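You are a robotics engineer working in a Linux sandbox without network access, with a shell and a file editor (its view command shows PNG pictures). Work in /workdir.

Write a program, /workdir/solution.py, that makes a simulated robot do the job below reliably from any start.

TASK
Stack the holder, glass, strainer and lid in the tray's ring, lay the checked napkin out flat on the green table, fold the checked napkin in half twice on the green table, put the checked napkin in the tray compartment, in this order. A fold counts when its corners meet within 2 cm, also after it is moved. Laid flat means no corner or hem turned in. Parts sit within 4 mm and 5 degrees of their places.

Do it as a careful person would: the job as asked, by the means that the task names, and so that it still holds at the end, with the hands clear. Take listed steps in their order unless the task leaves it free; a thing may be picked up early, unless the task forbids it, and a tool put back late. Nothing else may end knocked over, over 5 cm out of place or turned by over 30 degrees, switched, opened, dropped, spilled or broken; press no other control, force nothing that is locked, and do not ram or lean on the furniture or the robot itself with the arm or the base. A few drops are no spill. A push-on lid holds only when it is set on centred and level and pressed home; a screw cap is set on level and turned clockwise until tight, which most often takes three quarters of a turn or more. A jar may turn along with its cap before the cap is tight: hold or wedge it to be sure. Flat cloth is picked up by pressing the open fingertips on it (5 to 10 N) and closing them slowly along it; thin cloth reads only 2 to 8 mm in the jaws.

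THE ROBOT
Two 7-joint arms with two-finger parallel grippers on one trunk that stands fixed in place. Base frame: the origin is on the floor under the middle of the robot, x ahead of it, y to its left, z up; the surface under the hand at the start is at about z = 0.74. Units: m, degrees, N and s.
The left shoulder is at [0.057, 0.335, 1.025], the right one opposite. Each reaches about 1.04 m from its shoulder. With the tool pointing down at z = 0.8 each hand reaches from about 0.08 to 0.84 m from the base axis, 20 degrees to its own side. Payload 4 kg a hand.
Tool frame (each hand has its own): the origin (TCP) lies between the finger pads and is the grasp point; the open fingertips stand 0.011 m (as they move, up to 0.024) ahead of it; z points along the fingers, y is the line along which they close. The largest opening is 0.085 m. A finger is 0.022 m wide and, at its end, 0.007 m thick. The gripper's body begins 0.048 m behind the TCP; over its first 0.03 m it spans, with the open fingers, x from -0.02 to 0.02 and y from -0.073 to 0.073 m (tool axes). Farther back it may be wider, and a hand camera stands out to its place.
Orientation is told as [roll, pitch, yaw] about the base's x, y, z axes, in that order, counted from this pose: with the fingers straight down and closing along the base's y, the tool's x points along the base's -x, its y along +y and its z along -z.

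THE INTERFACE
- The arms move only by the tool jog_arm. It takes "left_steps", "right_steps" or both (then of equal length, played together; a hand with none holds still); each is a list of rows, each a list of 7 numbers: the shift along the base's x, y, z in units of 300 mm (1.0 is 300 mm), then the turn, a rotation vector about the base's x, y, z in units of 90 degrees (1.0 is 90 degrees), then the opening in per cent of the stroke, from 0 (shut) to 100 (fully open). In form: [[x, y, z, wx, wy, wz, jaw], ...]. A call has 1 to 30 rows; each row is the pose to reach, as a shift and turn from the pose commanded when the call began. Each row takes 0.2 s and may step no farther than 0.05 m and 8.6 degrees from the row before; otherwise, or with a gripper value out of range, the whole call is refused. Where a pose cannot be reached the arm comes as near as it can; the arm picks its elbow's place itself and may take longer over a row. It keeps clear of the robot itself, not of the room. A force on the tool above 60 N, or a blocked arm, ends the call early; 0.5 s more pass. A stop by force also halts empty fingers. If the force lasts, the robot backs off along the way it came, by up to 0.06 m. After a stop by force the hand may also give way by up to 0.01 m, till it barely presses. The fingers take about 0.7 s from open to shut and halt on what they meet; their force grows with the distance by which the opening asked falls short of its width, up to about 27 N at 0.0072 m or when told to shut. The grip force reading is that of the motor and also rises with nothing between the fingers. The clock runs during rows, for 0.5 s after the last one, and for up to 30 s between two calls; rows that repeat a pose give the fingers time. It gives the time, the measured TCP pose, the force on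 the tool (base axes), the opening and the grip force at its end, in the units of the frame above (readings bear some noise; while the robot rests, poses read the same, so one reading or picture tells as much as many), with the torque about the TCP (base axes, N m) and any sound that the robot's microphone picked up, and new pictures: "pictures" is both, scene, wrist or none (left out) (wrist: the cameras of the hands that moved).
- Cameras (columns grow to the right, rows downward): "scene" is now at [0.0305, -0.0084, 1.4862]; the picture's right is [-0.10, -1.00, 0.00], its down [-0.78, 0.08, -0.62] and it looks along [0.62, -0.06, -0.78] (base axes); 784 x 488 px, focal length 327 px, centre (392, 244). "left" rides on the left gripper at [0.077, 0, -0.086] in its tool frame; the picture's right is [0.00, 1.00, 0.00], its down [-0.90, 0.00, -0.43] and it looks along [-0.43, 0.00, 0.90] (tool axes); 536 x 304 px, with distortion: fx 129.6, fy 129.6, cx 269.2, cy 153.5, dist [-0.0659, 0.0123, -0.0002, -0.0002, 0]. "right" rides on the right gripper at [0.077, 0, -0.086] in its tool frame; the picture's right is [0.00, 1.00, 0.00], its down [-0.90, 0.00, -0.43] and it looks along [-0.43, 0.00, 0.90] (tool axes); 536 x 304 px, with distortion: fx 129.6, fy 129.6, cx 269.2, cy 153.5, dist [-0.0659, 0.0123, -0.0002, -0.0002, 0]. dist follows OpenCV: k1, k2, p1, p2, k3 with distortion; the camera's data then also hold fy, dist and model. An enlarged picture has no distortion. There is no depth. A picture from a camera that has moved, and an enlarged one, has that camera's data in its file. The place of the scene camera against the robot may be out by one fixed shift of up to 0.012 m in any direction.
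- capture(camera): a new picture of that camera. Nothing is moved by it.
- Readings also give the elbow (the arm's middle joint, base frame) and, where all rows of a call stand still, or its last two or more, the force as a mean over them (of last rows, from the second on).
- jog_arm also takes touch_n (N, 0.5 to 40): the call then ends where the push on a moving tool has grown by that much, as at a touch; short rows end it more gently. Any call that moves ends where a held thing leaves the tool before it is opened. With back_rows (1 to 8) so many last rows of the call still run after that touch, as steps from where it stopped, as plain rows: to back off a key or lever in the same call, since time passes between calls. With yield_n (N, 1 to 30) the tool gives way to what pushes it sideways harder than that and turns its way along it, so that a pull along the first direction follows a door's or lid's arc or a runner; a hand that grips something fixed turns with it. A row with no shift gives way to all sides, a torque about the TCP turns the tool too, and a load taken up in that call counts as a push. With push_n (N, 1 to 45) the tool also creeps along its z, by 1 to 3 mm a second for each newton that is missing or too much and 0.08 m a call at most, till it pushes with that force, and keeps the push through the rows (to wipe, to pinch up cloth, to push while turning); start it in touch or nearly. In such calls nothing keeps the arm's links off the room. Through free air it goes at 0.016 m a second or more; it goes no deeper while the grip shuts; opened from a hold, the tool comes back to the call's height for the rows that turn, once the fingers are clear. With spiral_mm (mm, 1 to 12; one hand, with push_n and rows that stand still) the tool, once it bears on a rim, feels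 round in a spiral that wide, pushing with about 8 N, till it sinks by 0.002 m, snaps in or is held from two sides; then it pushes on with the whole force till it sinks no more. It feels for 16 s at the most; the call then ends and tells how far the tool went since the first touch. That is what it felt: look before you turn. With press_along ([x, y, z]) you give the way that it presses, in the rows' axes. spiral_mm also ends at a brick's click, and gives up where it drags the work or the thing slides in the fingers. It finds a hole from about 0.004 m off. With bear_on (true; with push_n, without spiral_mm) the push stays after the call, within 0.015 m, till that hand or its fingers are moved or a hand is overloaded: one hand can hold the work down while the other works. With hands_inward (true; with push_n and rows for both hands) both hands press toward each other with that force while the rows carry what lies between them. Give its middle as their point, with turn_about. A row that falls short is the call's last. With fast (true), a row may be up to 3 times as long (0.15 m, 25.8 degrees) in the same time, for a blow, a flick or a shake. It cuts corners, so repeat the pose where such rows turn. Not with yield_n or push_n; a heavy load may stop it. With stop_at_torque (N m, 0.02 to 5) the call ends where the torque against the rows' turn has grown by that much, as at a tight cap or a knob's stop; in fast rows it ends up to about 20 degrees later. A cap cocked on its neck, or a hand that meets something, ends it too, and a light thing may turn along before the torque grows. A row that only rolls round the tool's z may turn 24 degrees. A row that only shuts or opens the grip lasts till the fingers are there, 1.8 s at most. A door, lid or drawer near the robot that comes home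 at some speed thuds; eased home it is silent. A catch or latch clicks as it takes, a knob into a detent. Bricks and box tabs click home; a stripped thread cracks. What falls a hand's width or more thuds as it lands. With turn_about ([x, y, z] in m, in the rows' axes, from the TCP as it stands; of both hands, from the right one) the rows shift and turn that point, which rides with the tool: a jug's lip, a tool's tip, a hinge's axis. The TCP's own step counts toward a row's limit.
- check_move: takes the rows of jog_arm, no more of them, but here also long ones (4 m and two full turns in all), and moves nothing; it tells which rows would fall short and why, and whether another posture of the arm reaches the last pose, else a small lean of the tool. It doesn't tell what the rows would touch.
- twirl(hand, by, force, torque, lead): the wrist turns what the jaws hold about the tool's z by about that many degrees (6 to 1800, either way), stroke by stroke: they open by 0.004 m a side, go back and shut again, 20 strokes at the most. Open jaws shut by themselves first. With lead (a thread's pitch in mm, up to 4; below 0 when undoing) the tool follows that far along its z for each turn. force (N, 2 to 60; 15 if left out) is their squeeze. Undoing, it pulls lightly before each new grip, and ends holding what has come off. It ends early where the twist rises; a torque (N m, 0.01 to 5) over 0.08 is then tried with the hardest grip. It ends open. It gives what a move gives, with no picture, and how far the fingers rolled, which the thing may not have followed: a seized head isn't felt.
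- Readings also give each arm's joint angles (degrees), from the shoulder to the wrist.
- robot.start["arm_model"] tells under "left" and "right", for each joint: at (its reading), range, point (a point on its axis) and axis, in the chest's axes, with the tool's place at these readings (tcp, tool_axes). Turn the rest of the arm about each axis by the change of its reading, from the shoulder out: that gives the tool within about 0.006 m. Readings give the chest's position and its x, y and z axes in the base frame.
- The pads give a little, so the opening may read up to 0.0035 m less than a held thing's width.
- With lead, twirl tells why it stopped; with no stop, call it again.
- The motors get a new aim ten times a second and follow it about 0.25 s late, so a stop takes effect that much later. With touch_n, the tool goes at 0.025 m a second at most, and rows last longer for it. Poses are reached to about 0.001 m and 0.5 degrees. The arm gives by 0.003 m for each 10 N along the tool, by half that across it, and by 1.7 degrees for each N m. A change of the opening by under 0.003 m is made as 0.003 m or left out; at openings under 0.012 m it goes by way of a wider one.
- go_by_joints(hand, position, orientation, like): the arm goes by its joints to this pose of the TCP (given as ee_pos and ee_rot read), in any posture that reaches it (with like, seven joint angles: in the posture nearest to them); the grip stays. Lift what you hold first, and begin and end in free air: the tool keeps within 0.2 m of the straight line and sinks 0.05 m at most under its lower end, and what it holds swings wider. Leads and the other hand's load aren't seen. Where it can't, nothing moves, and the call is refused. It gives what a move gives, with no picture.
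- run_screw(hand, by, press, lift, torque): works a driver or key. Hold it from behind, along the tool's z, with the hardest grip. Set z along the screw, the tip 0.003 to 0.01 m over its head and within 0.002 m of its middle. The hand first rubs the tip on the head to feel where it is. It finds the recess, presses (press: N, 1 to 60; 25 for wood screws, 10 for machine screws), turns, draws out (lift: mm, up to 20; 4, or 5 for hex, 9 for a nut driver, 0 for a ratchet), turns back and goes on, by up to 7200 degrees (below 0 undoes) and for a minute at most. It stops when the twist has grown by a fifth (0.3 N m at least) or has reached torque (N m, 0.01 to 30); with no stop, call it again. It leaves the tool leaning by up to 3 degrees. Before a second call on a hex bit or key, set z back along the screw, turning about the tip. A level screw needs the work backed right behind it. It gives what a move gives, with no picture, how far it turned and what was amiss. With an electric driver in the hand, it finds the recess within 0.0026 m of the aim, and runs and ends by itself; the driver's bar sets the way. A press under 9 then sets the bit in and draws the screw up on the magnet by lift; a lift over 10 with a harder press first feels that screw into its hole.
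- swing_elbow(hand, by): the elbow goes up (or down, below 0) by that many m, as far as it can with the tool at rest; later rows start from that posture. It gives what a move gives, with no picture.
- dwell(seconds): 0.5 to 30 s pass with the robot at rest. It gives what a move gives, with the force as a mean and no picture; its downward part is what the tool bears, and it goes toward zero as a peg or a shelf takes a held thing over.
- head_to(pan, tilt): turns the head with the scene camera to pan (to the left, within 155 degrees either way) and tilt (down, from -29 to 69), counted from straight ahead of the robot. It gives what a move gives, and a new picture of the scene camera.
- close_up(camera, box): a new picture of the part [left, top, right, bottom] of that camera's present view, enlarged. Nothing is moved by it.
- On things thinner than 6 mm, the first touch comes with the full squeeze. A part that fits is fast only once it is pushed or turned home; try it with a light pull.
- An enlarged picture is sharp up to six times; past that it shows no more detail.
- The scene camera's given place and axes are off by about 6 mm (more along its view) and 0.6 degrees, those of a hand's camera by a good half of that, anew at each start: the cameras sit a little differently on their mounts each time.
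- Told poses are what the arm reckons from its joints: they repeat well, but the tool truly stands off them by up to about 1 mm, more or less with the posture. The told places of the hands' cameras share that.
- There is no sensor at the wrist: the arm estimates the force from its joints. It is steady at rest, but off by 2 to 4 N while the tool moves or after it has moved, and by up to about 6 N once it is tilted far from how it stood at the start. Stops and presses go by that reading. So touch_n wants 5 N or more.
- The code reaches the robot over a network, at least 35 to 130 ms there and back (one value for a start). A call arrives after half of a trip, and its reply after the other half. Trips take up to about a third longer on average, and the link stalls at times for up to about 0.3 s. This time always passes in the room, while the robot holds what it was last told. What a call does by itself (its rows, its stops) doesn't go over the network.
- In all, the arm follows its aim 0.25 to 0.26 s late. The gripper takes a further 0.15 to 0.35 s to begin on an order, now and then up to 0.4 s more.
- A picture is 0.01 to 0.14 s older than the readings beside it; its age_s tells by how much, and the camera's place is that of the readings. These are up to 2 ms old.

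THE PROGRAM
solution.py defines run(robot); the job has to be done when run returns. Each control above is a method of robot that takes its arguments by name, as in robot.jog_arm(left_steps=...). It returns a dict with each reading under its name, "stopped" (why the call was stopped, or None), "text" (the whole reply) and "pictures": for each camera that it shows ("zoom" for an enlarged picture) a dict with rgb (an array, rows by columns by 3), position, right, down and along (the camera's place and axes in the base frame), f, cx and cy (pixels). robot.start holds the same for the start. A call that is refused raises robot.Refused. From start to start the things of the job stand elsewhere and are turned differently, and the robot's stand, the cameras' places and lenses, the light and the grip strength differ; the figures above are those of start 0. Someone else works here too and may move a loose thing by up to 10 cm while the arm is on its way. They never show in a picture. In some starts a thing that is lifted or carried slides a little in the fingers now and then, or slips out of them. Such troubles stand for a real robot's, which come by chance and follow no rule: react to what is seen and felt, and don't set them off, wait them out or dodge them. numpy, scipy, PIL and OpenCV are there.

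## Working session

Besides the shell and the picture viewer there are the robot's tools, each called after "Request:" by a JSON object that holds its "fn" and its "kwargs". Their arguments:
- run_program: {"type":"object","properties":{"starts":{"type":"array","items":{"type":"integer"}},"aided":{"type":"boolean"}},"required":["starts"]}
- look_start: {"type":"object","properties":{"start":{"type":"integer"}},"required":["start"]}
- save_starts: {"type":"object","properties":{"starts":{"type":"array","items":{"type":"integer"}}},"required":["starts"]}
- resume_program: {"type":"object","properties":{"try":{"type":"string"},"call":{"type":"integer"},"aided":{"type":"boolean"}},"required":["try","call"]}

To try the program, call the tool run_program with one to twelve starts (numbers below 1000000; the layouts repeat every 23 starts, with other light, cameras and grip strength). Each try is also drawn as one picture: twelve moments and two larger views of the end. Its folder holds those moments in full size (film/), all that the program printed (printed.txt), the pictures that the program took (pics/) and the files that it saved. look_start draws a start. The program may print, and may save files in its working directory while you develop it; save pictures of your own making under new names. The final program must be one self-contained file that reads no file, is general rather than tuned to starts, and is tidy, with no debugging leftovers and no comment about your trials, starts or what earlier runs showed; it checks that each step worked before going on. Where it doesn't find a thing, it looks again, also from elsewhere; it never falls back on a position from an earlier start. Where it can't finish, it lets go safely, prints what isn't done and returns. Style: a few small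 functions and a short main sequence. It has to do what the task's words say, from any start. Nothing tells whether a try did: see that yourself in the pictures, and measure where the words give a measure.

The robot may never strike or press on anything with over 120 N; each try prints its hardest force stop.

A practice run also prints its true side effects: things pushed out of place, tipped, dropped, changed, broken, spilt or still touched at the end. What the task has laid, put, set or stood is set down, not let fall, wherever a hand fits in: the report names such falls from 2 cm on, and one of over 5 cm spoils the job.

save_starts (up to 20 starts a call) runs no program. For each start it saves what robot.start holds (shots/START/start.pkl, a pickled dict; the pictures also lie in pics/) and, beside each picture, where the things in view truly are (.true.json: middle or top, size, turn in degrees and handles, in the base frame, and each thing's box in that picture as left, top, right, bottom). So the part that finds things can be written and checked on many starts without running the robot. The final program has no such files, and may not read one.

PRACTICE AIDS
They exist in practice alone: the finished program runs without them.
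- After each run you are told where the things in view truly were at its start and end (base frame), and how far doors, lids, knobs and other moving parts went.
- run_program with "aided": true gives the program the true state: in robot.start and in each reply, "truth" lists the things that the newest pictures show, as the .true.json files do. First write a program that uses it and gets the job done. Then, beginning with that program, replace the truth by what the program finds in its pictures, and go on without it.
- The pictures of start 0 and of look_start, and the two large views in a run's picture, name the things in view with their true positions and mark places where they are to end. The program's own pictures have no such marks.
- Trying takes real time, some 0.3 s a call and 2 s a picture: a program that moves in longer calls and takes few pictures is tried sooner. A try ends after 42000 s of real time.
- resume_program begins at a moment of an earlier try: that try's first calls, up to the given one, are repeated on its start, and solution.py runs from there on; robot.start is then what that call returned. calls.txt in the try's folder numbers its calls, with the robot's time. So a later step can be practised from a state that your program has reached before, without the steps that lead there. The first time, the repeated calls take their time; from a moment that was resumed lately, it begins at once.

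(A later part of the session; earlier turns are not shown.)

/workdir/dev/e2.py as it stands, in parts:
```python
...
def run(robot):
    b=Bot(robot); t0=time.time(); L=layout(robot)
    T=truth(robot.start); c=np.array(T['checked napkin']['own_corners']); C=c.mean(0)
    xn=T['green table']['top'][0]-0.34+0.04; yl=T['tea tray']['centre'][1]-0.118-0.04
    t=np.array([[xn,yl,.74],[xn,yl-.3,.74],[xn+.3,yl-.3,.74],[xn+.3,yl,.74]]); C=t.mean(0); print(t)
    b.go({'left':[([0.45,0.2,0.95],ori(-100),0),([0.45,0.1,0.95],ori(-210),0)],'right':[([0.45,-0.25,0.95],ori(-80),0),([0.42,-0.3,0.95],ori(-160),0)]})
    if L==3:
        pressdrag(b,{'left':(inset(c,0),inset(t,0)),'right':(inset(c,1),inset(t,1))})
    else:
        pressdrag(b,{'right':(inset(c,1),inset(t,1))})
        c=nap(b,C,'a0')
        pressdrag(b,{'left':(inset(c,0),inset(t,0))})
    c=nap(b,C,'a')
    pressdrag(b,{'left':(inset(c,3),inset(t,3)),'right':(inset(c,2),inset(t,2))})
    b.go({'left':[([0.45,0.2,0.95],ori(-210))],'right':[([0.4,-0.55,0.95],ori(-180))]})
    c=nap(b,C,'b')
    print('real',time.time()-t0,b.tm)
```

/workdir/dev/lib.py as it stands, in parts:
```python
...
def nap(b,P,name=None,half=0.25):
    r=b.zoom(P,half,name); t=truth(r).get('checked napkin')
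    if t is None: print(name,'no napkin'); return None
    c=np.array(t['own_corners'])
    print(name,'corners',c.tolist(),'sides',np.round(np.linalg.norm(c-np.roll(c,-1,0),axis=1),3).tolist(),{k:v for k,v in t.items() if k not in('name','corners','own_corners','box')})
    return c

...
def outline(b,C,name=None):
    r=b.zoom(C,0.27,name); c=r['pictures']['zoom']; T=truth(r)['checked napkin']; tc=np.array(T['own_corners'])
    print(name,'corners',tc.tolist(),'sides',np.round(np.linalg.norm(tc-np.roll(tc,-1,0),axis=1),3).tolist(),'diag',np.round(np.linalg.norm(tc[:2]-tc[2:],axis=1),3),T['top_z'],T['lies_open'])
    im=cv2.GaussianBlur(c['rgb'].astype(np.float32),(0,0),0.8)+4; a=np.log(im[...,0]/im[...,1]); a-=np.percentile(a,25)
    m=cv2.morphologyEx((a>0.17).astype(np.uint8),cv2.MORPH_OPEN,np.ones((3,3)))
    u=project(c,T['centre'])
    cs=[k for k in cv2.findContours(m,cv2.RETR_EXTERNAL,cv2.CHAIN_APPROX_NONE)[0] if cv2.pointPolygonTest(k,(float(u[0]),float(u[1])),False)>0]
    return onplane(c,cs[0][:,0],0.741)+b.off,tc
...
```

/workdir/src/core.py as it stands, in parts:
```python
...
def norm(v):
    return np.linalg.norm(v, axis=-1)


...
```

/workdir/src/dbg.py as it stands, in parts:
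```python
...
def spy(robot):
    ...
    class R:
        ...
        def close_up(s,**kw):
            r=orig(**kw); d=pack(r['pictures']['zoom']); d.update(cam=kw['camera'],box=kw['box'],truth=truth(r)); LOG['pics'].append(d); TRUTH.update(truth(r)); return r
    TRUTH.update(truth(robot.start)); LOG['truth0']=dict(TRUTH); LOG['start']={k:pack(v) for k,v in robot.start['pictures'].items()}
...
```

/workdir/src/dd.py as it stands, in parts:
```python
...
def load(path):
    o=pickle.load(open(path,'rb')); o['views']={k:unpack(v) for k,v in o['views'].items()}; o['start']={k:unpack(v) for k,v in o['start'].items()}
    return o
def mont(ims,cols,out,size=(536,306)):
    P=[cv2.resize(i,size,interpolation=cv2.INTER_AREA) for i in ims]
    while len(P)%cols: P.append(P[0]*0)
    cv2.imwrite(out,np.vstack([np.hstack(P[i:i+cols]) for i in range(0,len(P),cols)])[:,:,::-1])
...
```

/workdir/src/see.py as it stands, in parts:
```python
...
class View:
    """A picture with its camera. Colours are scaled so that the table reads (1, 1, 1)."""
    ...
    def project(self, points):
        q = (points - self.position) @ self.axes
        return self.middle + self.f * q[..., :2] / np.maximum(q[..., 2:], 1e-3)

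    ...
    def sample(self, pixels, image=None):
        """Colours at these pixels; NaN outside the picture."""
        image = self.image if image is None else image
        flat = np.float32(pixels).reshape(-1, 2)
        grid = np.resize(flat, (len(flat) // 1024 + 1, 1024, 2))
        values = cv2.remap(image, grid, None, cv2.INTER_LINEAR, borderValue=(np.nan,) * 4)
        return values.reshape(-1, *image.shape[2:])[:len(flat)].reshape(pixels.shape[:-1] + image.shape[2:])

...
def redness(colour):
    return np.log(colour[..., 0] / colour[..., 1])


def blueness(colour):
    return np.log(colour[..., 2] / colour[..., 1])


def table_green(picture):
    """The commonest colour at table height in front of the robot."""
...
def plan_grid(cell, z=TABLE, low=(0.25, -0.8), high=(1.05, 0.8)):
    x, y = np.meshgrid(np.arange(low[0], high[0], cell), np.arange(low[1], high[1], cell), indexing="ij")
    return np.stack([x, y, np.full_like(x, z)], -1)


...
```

View /tmp/a.png

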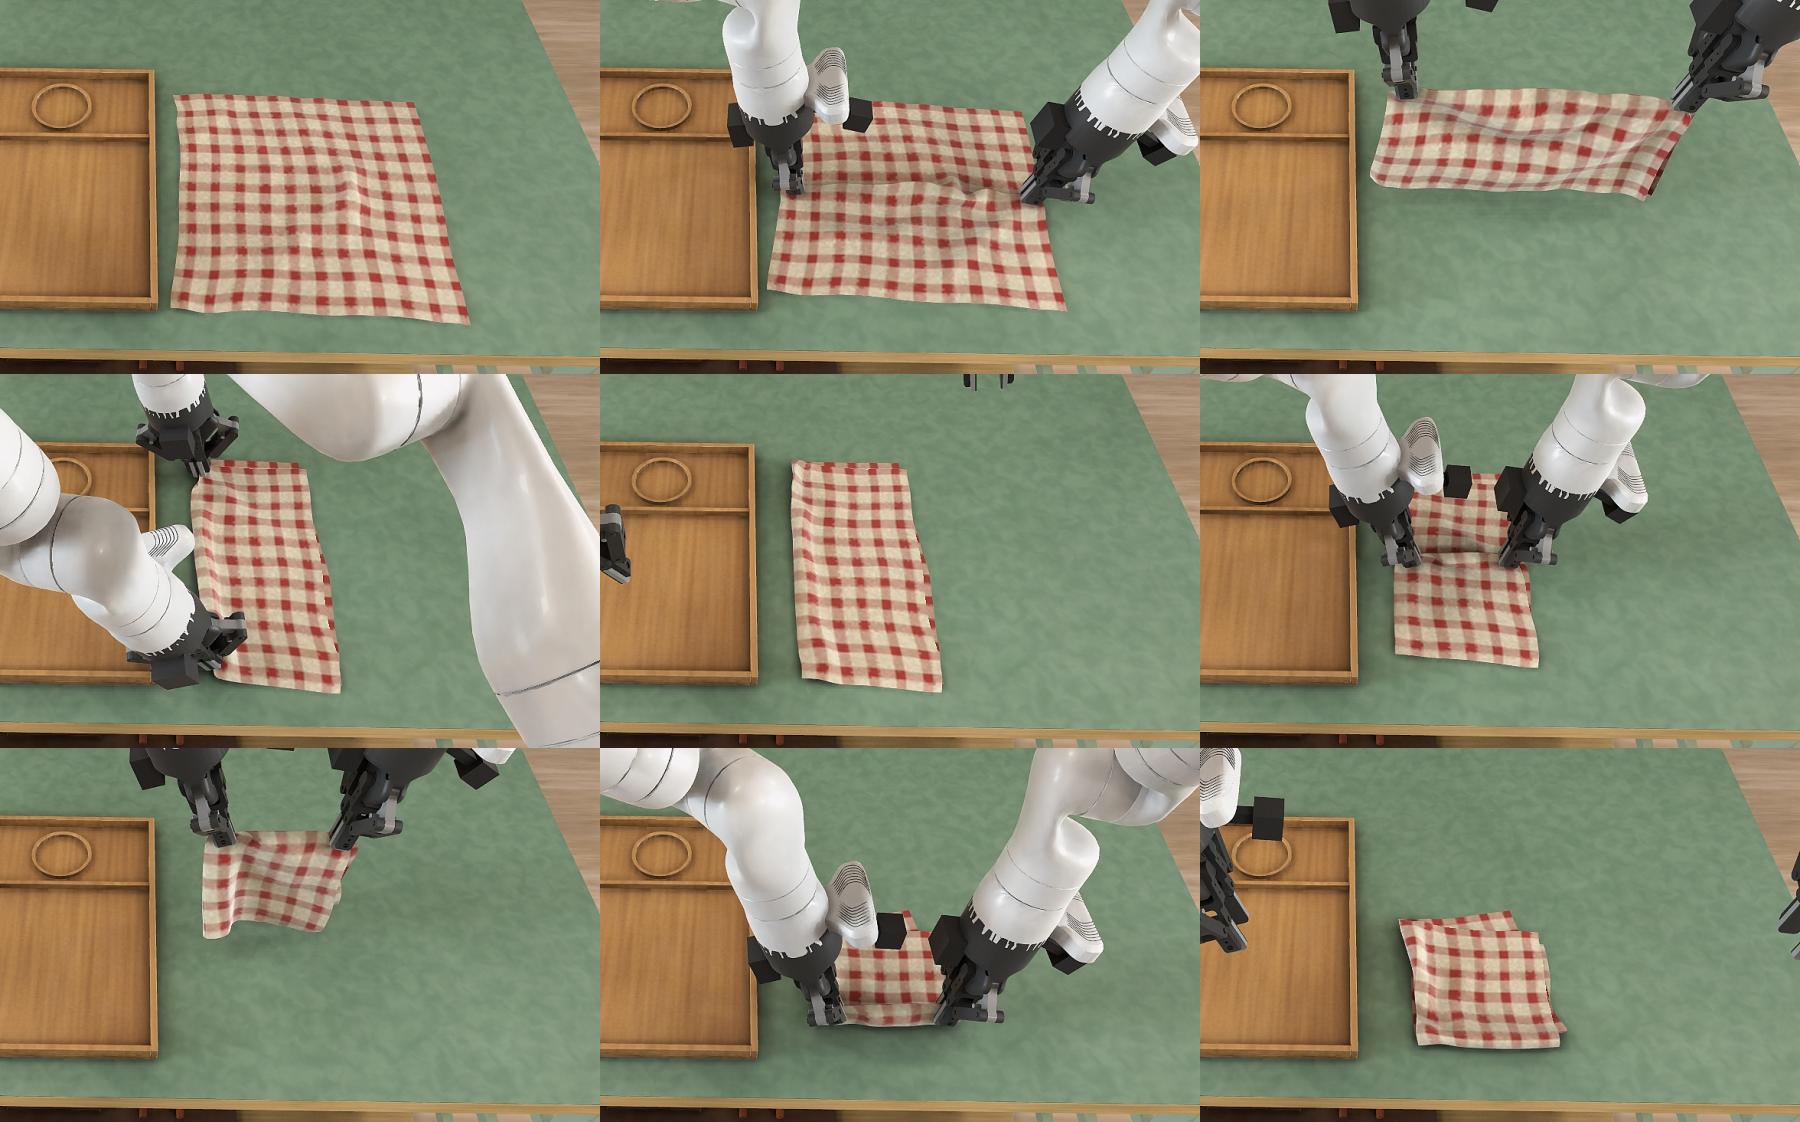

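```bash
cd /workdir/runs; ls 016_start3/pics 023_start3/pics; cat 016_start3/pics/*zoom.json | head -40; cat 025_start26/calls.txt | head -20
```

```text
016_start3/pics:
018_scene.json
018_scene.png
019_zoom.json
019_zoom.png
025_zoom.json
025_zoom.png
026_zoom.json
026_zoom.png
027_zoom.json
027_zoom.png
030_zoom.json
030_zoom.png
032_zoom.json
032_zoom.png
035_zoom.json
035_zoom.png
037_zoom.json
037_zoom.png

023_start3/pics:
040_zoom.json
040_zoom.png
041_scene.json
041_scene.png
042_zoom.json
042_zoom.png
047_zoom.json
047_zoom.png
048_zoom.json
048_zoom.png
049_zoom.json
049_zoom.png
051_zoom.json
051_zoom.png
052_zoom.json
052_zoom.png
053_zoom.json
053_zoom.png
055_zoom.json
055_zoom.png
056_zoom.json
056_zoom.png
057_zoom.json
057_zoom.png
060_zoom.json
060_zoom.png
061_zoom.json
061_zoom.png
{"position": [0.0316, 0.0014, 1.487], "right": [0.0159, -0.9999, 0.0], "down": [-0.775, -0.0123, -0.6318], "along": [0.6317, 0.0101, -0.7751], "f": 1011.6, "cx": 161.2, "cy": 173.4, "age_s": 0.045}{"position": [0.0312, 0.0016, 1.487], "right": [0.0159, -0.9999, 0.0001], "down": [-0.7748, -0.0124, -0.632], "along": [0.632, 0.01, -0.7749], "f": 1011.6, "cx": 161.2, "cy": 173.4, "age_s": 0.041}{"position": [0.5665, -0.1226, 0.8669], "right": [-0.9993, 0.0368, -0.003], "down": [0.0352, 0.9719, 0.2324], "along": [0.0115, 0.2322, -0.9726], "f": 382.8, "cx": 265.1, "cy": 70.6, "age_s": 0.043}{"position": [0.5544, -0.4386, 0.8344], "right": [-0.9993, 0.0389, -0.0036], "down": [0.0285, 0.791, 0.6111], "along": [0.0267, 0.6104, -0.7916], "f": 382.8, "cx": 265.1, "cy": 70.6, "age_s": 0.022}{"position": [0.0317, 0.0014, 1.487], "right": [0.0159, -0.9999, 0.0], "down": [-0.7751, -0.0123, -0.6318], "along": [0.6317, 0.0101, -0.7752], "f": 1011.6, "cx": 161.2, "cy": 173.4, "age_s": 0.02}{"position":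 [0.0316, 0.0014, 1.487], "right": [0.016, -0.9999, 0.0], "down": [-0.775, -0.0124, -0.6318], "along": [0.6317, 0.0101, -0.7751], "f": 1011.6, "cx": 161.2, "cy": 173.4, "age_s": 0.04}{"position": [0.0315, 0.0014, 1.487], "right": [0.0159, -0.9999, 0.0], "down": [-0.775, -0.0123, -0.6318], "along": [0.6317, 0.0101, -0.7751], "f": 1011.6, "cx": 161.2, "cy": 173.4, "age_s": 0.038}{"position": [0.0316, 0.0014, 1.487], "right": [0.0159, -0.9999, 0.0], "down": [-0.775, -0.0123, -0.6318], "along": [0.6317, 0.01, -0.7751], "f": 1011.6, "cx": 161.2, "cy": 173.4, "age_s": 0.019}1 0.1 s close_up
2 0.5 s close_up
3 5.9 s jog_arm
4 6.8 s jog_arm
5 6.9 s close_up
6 12.2 s jog_arm
7 13.4 s jog_arm
8 13.4 s close_up
9 18.2 s jog_arm
10 18.3 s close_up
11 18.4 s close_up
12 18.5 s close_up
13 18.6 s close_up
14 20.6 s jog_arm
15 22.7 s jog_arm
16 22.7 s close_up
17 22.8 s close_up
18 24.2 s jog_arm
19 24.3 s close_up
20 24.4 s close_up
```

```bash
cd /workdir/src; cat > /tmp/r.py <<'E'
exec(open('t5.py').read().split("if __name__")[0])
import json
def pic(f):
    d=json.load(open(f+'.json')); d['rgb']=cv2.imread(f+'.png')[:,:,::-1]; return d
v=View(pic('../runs/016_start3/pics/019_zoom'),(100,130,100))
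g=plan_grid(0.0005,0.741,(0.36,-0.39),(0.76,0.0))[::-1,::-1]
im=np.nan_to_num(v.sample(v.project(g)))*[100,130,100]
cv2.imwrite('/tmp/a.png',im[:,:,::-1].clip(0,255))
E
python3 /tmp/r.py
```

```text
Traceback (most recent call last):
  File "/tmp/r.py", line 1, in <module>
    exec(open('t5.py').read().split("if __name__")[0])
    ~~~~^^^^^^^^^^^^^^^^^^^^^^^^^^^^^^^^^^^^^^^^^^^^^^
  File "<string>", line 2, in <module>
ModuleNotFoundError: No module named 'dd'
```

View /tmp/a.png

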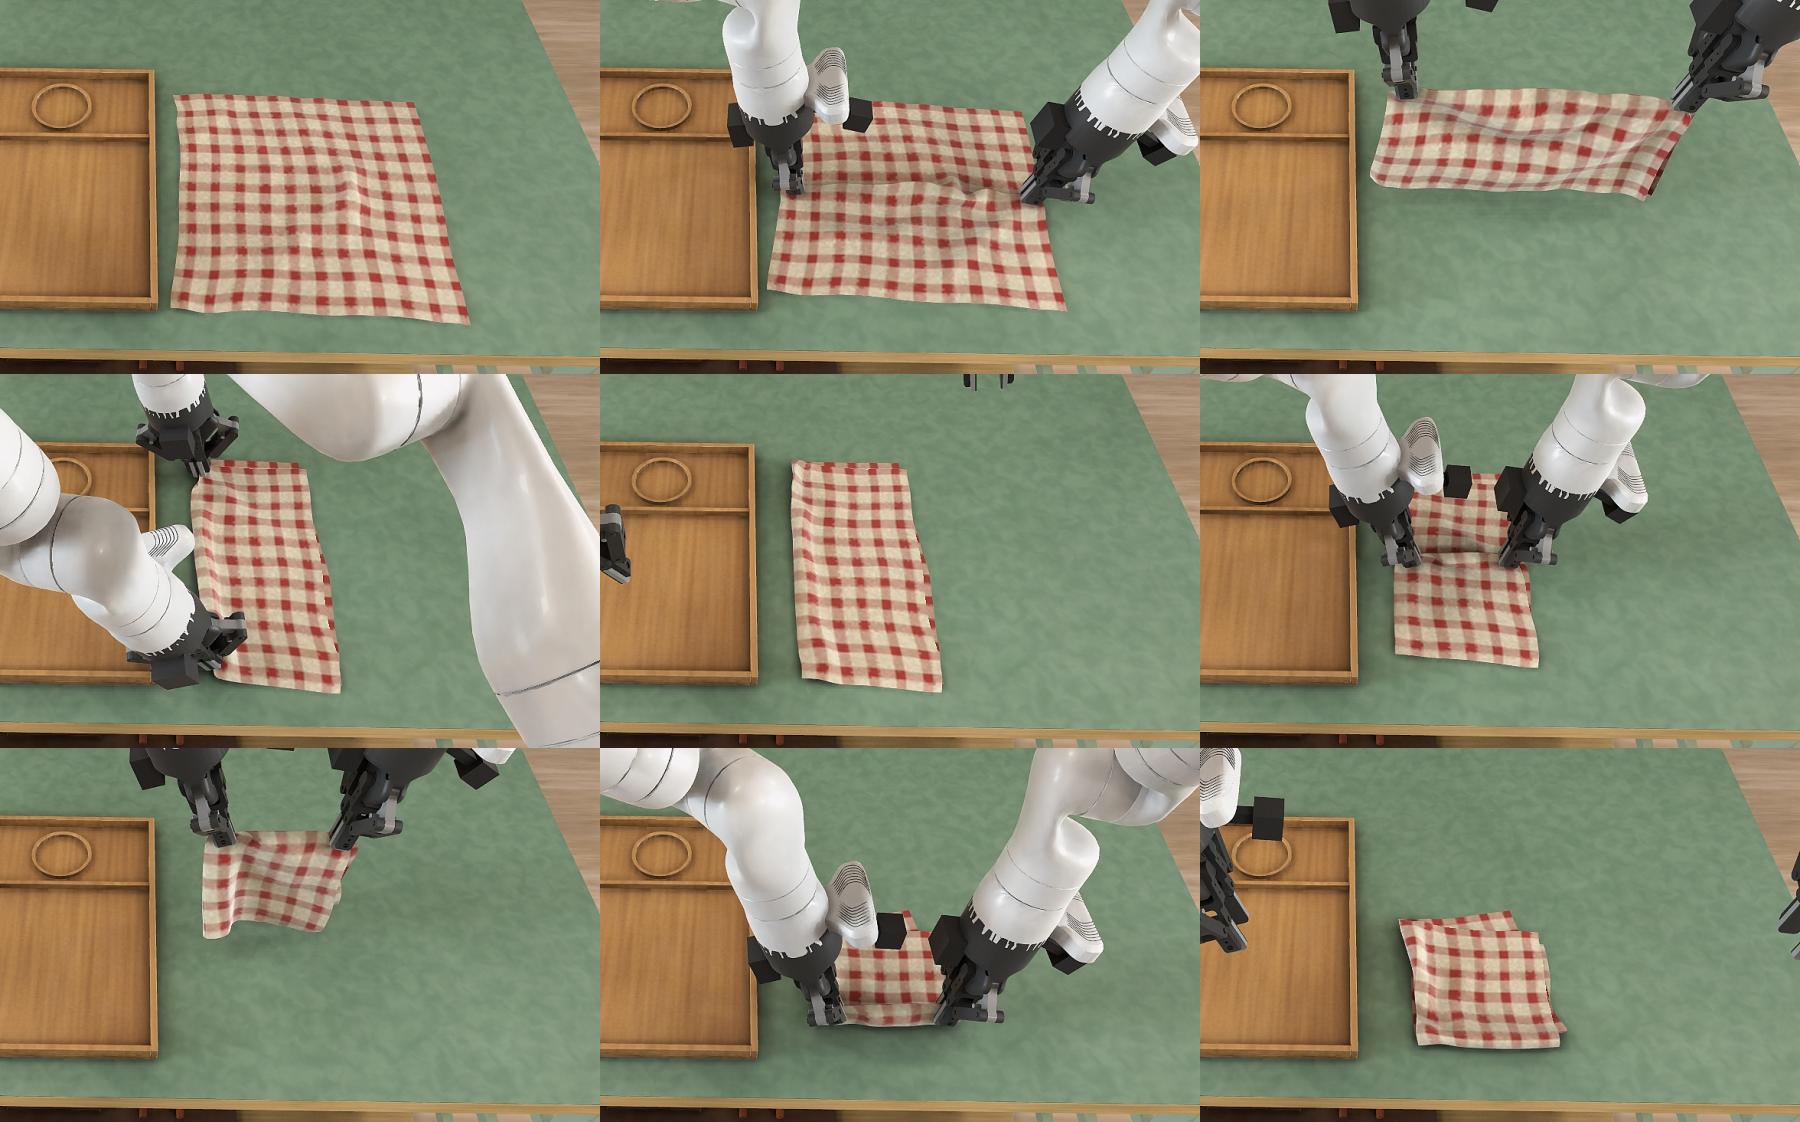

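```bash
cd /workdir/src; PYTHONPATH=. python3 /tmp/r.py && cp /tmp/a.png /tmp/b.png
```

```text
Traceback (most recent call last):
  File "/tmp/r.py", line 1, in <module>
    exec(open('t5.py').read().split("if __name__")[0])
    ~~~~^^^^^^^^^^^^^^^^^^^^^^^^^^^^^^^^^^^^^^^^^^^^^^
  File "<string>", line 1, in <module>
  File "<string>", line 1, in <module>
ModuleNotFoundError: No module named 'cv2'
```

View /tmp/b.png

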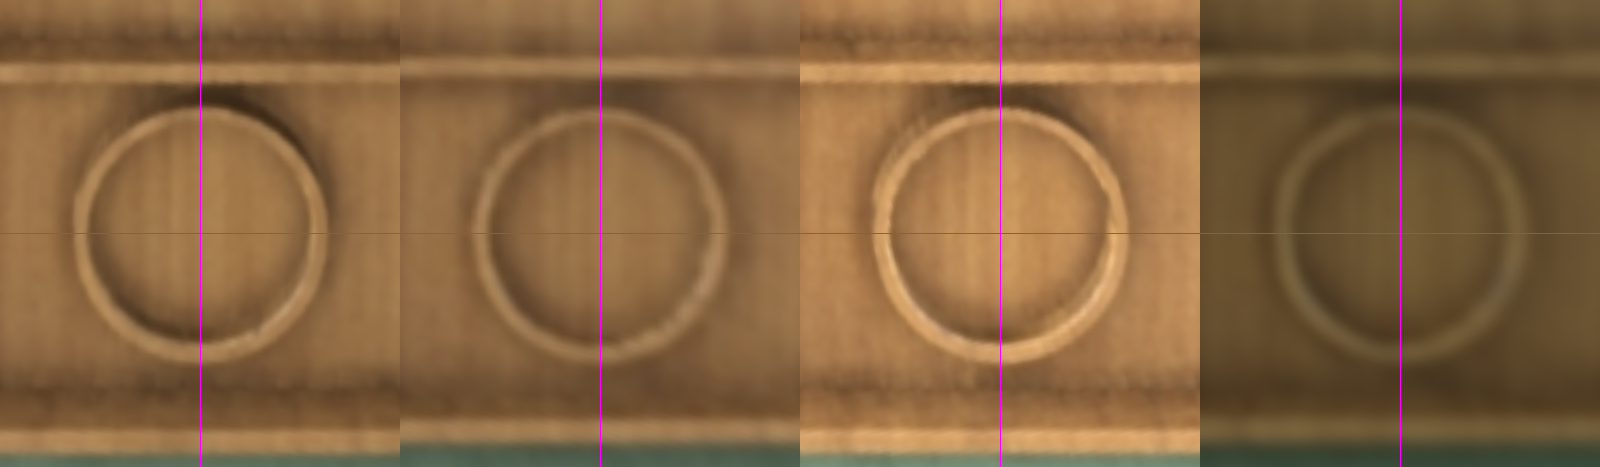

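```bash
cd /workdir/src; python3 - < /tmp/r.py && cp /tmp/a.png /tmp/b.png
```

```text
[ WARN:0@0.346] global loadsave.cpp:1063 imwrite_ Unsupported depth image for selected encoder is fallbacked to CV_8U.
```

View /tmp/b.png

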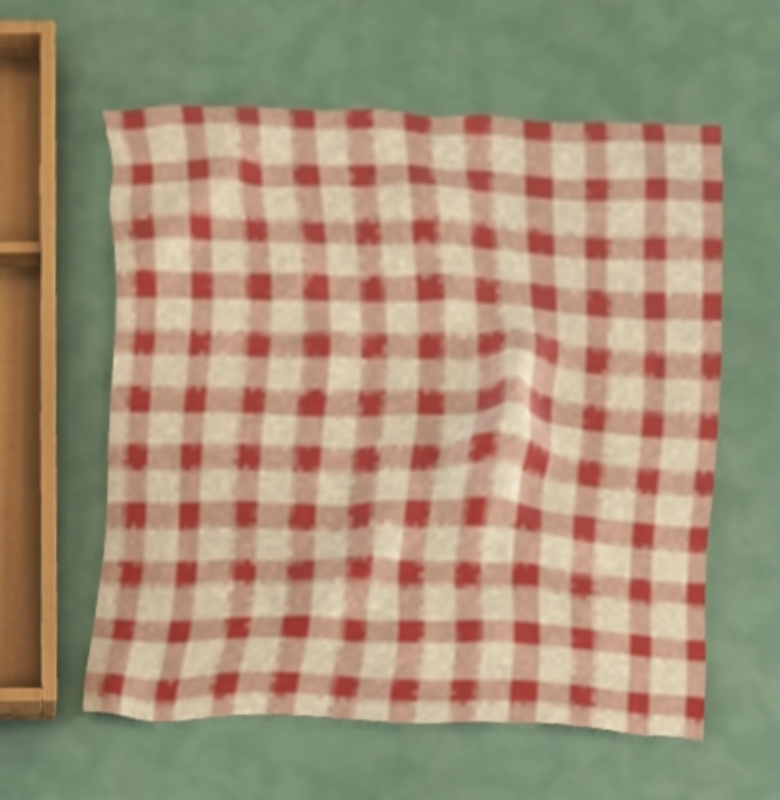

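```bash
cd /workdir/src; cat > /tmp/r.py <<'E'
exec(open('t5.py').read().split("if __name__")[0])
import json
ims=[]
for s in range(23):
    st=pickle.load(open(f'../shots/{s}/start.pkl','rb')); p=st['pictures']['scene']
    T={t['name']:t for t in json.load(open(f'../shots/{s}/pics/000_scene.true.json'))['things']}
    v=View(p,table_green(p)); n=T['checked napkin']; c=np.array(n['own_corners']); t=T['tea tray']['centre']
    lo=np.array([t[0]-0.23,t[1]-0.58]); g=plan_grid(0.0017,0.741,lo,lo+0.51)[::-1,::-1]
    im=(np.nan_to_num(v.sample(v.project(g)))*[100,130,100]).clip(0,255).astype(np.uint8).copy()
    for i,q in enumerate(c):
        u=((lo+0.51-q[:2])/0.0017)[::-1].astype(int); cv2.circle(im,tuple(map(int,u)),2,(0,0,255),-1); cv2.putText(im,str(i),tuple(map(int,u+4)),0,.4,(0,0,255))
    cv2.putText(im,str(s),(5,15),0,.5,(255,255,255)); ims.append(im)
    print(s,np.round(norm(c-np.roll(c,-1,0)),3),np.round(norm(c[:2]-c[2:]),3),c[:,2],n['lies_open'],t[:2])
mont(ims,6,'/tmp/a.png',(300,300))
E
python3 - < /tmp/r.py
```

```text
0 [0.204 0.293 0.176 0.292] [0.294 0.396] [0.741 0.741 0.741 0.741] 0.57 [0.58, -0.005]
1 [0.204 0.294 0.178 0.291] [0.295 0.396] [0.741 0.741 0.741 0.741] 0.57 [0.53, 0.195]
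2 [0.179 0.294 0.178 0.284] [0.273 0.396] [0.741 0.741 0.741 0.741] 0.56 [0.63, 0.045]
3 [0.183 0.294 0.178 0.282] [0.272 0.396] [0.74  0.741 0.741 0.741] 0.56 [0.58, 0.095]
4 [0.204 0.294 0.178 0.294] [0.297 0.396] [0.741 0.741 0.741 0.741] 0.57 [0.63, 0.045]
5 [0.203 0.292 0.177 0.292] [0.294 0.396] [0.741 0.741 0.741 0.741] 0.57 [0.58, 0.145]Traceback (most recent call last):
  File "<stdin>", line 7, in <module>
KeyError: 'tea tray'
```

View /tmp/a.png

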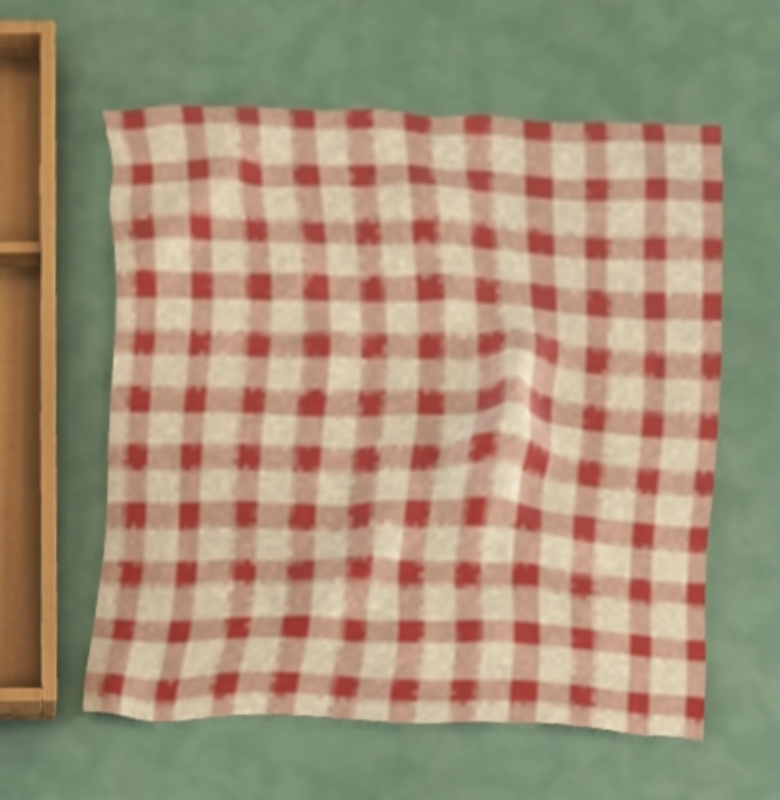

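```bash
cd /workdir/src; sed -i "s/t=T\['tea tray'\]\['centre'\]/t=np.array(T['green table']['top'])+[-0.135,0.085,0]/" /tmp/r.py; python3 - < /tmp/r.py | cut -c1-100
```

```text
0 [0.204 0.293 0.176 0.292] [0.294 0.396] [0.741 0.741 0.741 0.741] 0.57 [ 0.58  -0.005]
1 [0.204 0.294 0.178 0.291] [0.295 0.396] [0.741 0.741 0.741 0.741] 0.57 [0.53  0.195]
2 [0.179 0.294 0.178 0.284] [0.273 0.396] [0.741 0.741 0.741 0.741] 0.56 [0.63  0.045]
3 [0.183 0.294 0.178 0.282] [0.272 0.396] [0.74  0.741 0.741 0.741] 0.56 [0.58  0.095]
4 [0.204 0.294 0.178 0.294] [0.297 0.396] [0.741 0.741 0.741 0.741] 0.57 [0.63  0.045]
5 [0.203 0.292 0.177 0.292] [0.294 0.396] [0.741 0.741 0.741 0.741] 0.57 [0.58  0.145]
6 [0.204 0.294 0.178 0.291] [0.295 0.396] [0.741 0.741 0.741 0.741] 0.57 [0.63  0.095]
7 [0.204 0.294 0.176 0.293] [0.296 0.396] [0.741 0.741 0.741 0.741] 0.57 [0.58  0.195]
8 [0.18  0.295 0.176 0.284] [0.272 0.397] [0.741 0.741 0.741 0.741] 0.56 [0.58  0.195]
9 [0.179 0.296 0.177 0.284] [0.274 0.396] [0.74  0.741 0.741 0.741] 0.56 [0.58  0.095]
10 [0.182 0.293 0.177 0.283] [0.272 0.396] [0.74  0.741 0.741 0.741] 0.56 [0.63  0.095]
11 [0.182 0.293 0.176 0.285] [0.272 0.396] [0.741 0.741 0.741 0.741] 0.56 [0.63  0.045]
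12 [0.182 0.293 0.177 0.286] [0.275 0.396] [0.74  0.741 0.741 0.741] 0.57 [0.63  0.095]
13 [0.182 0.292 0.178 0.284] [0.273 0.395] [0.74  0.741 0.741 0.741] 0.57 [0.63  0.195]
14 [0.179 0.294 0.177 0.286] [0.274 0.396] [0.741 0.741 0.741 0.741] 0.57 [0.63  0.045]
15 [0.181 0.293 0.177 0.283] [0.272 0.395] [0.74  0.741 0.741 0.741] 0.57 [0.58  0.045]
16 [0.18  0.294 0.176 0.284] [0.272 0.395] [0.741 0.741 0.741 0.741] 0.56 [0.58  0.195]
17 [0.184 0.293 0.176 0.287] [0.277 0.396] [0.741 0.741 0.741 0.741] 0.56 [0.63  0.045]
18 [0.182 0.292 0.177 0.283] [0.27  0.396] [0.741 0.741 0.741 0.741] 0.56 [0.58  0.045]
19 [0.182 0.293 0.178 0.284] [0.273 0.395] [0.74  0.741 0.741 0.741] 0.56 [0.53  0.095]
20 [0.182 0.294 0.178 0.284] [0.272 0.397] [0.741 0.741 0.741 0.741] 0.57 [0.58  0.045]
21 [0.182 0.293 0.176 0.283] [0.27  0.396] [0.741 0.741 0.741 0.741] 0.57 [0.58  0.095]
22 [0.182 0.294 0.176 0.285] [0.276 0.395] [0.74  0.741 0.741 0.741] 0.57 [0.58  0.045]
```

View /tmp/a.png

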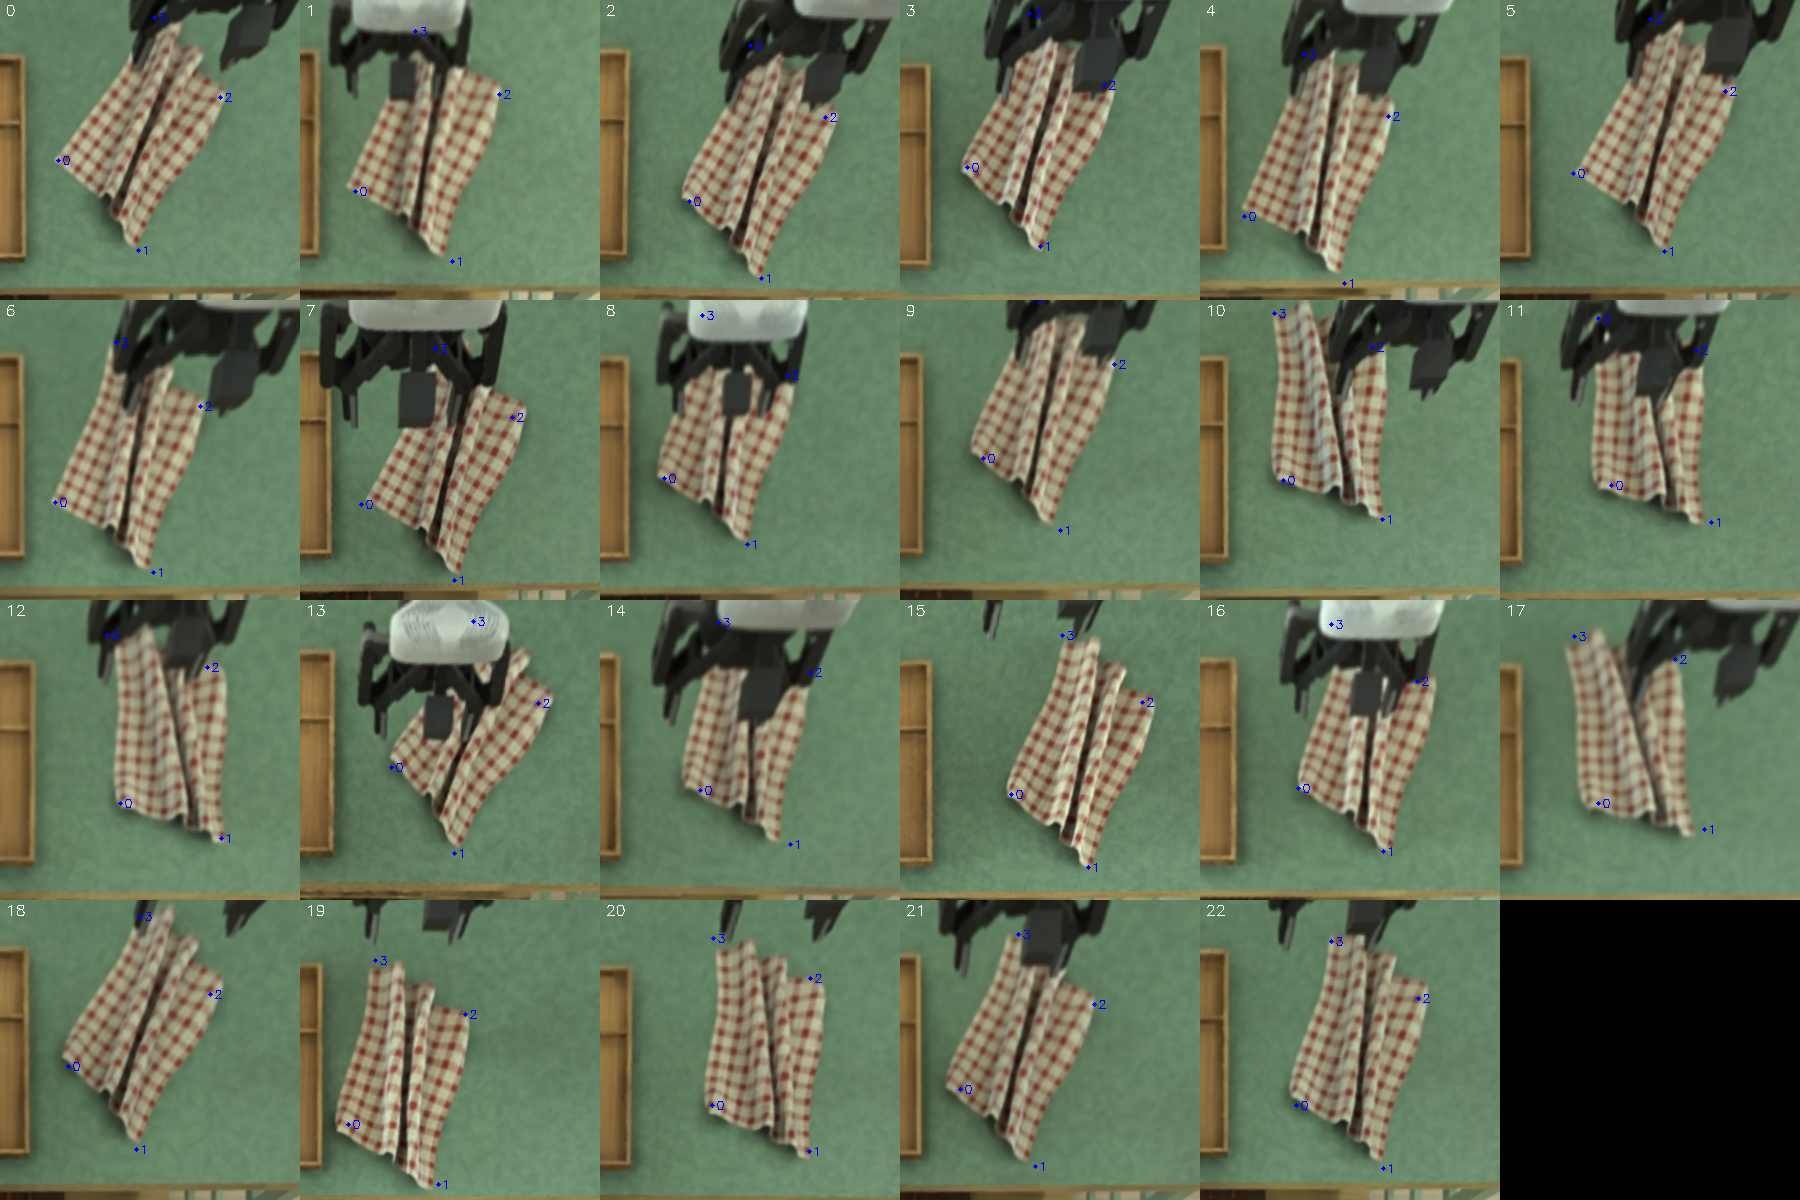

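```bash
cd /workdir/src; cat > /tmp/r.py <<'E'
exec(open('t5.py').read().split("if __name__")[0])
import json
ims=[]
for s in (15,17,19,20,22,10):
    st=pickle.load(open(f'../shots/{s}/start.pkl','rb')); p=st['pictures']['scene']
    T={t['name']:t for t in json.load(open(f'../shots/{s}/pics/000_scene.true.json'))['things']}
    v=View(p,table_green(p)); t=np.array(T['green table']['top'])+[-0.135,0.085,0]
    lo=np.array([t[0]-0.3,t[1]-0.7]); g=plan_grid(0.002,0.741,lo,lo+[0.65,0.9])[::-1,::-1]
    c=v.sample(v.project(g)); r,b=redness(c),blueness(c)
    ims.append(np.uint8(np.nan_to_num(np.dstack([r>0.17,(r>0.17)&(b>-0.14),b>-0.14]))*255))
    ims.append(np.uint8(np.nan_to_num(np.dstack([b*400+128]*3)).clip(0,255)))
mont(ims,4,'/tmp/a.png',(450,325))
E
python3 - < /tmp/r.py | cut -c1-100
```

```text
(no output)
```

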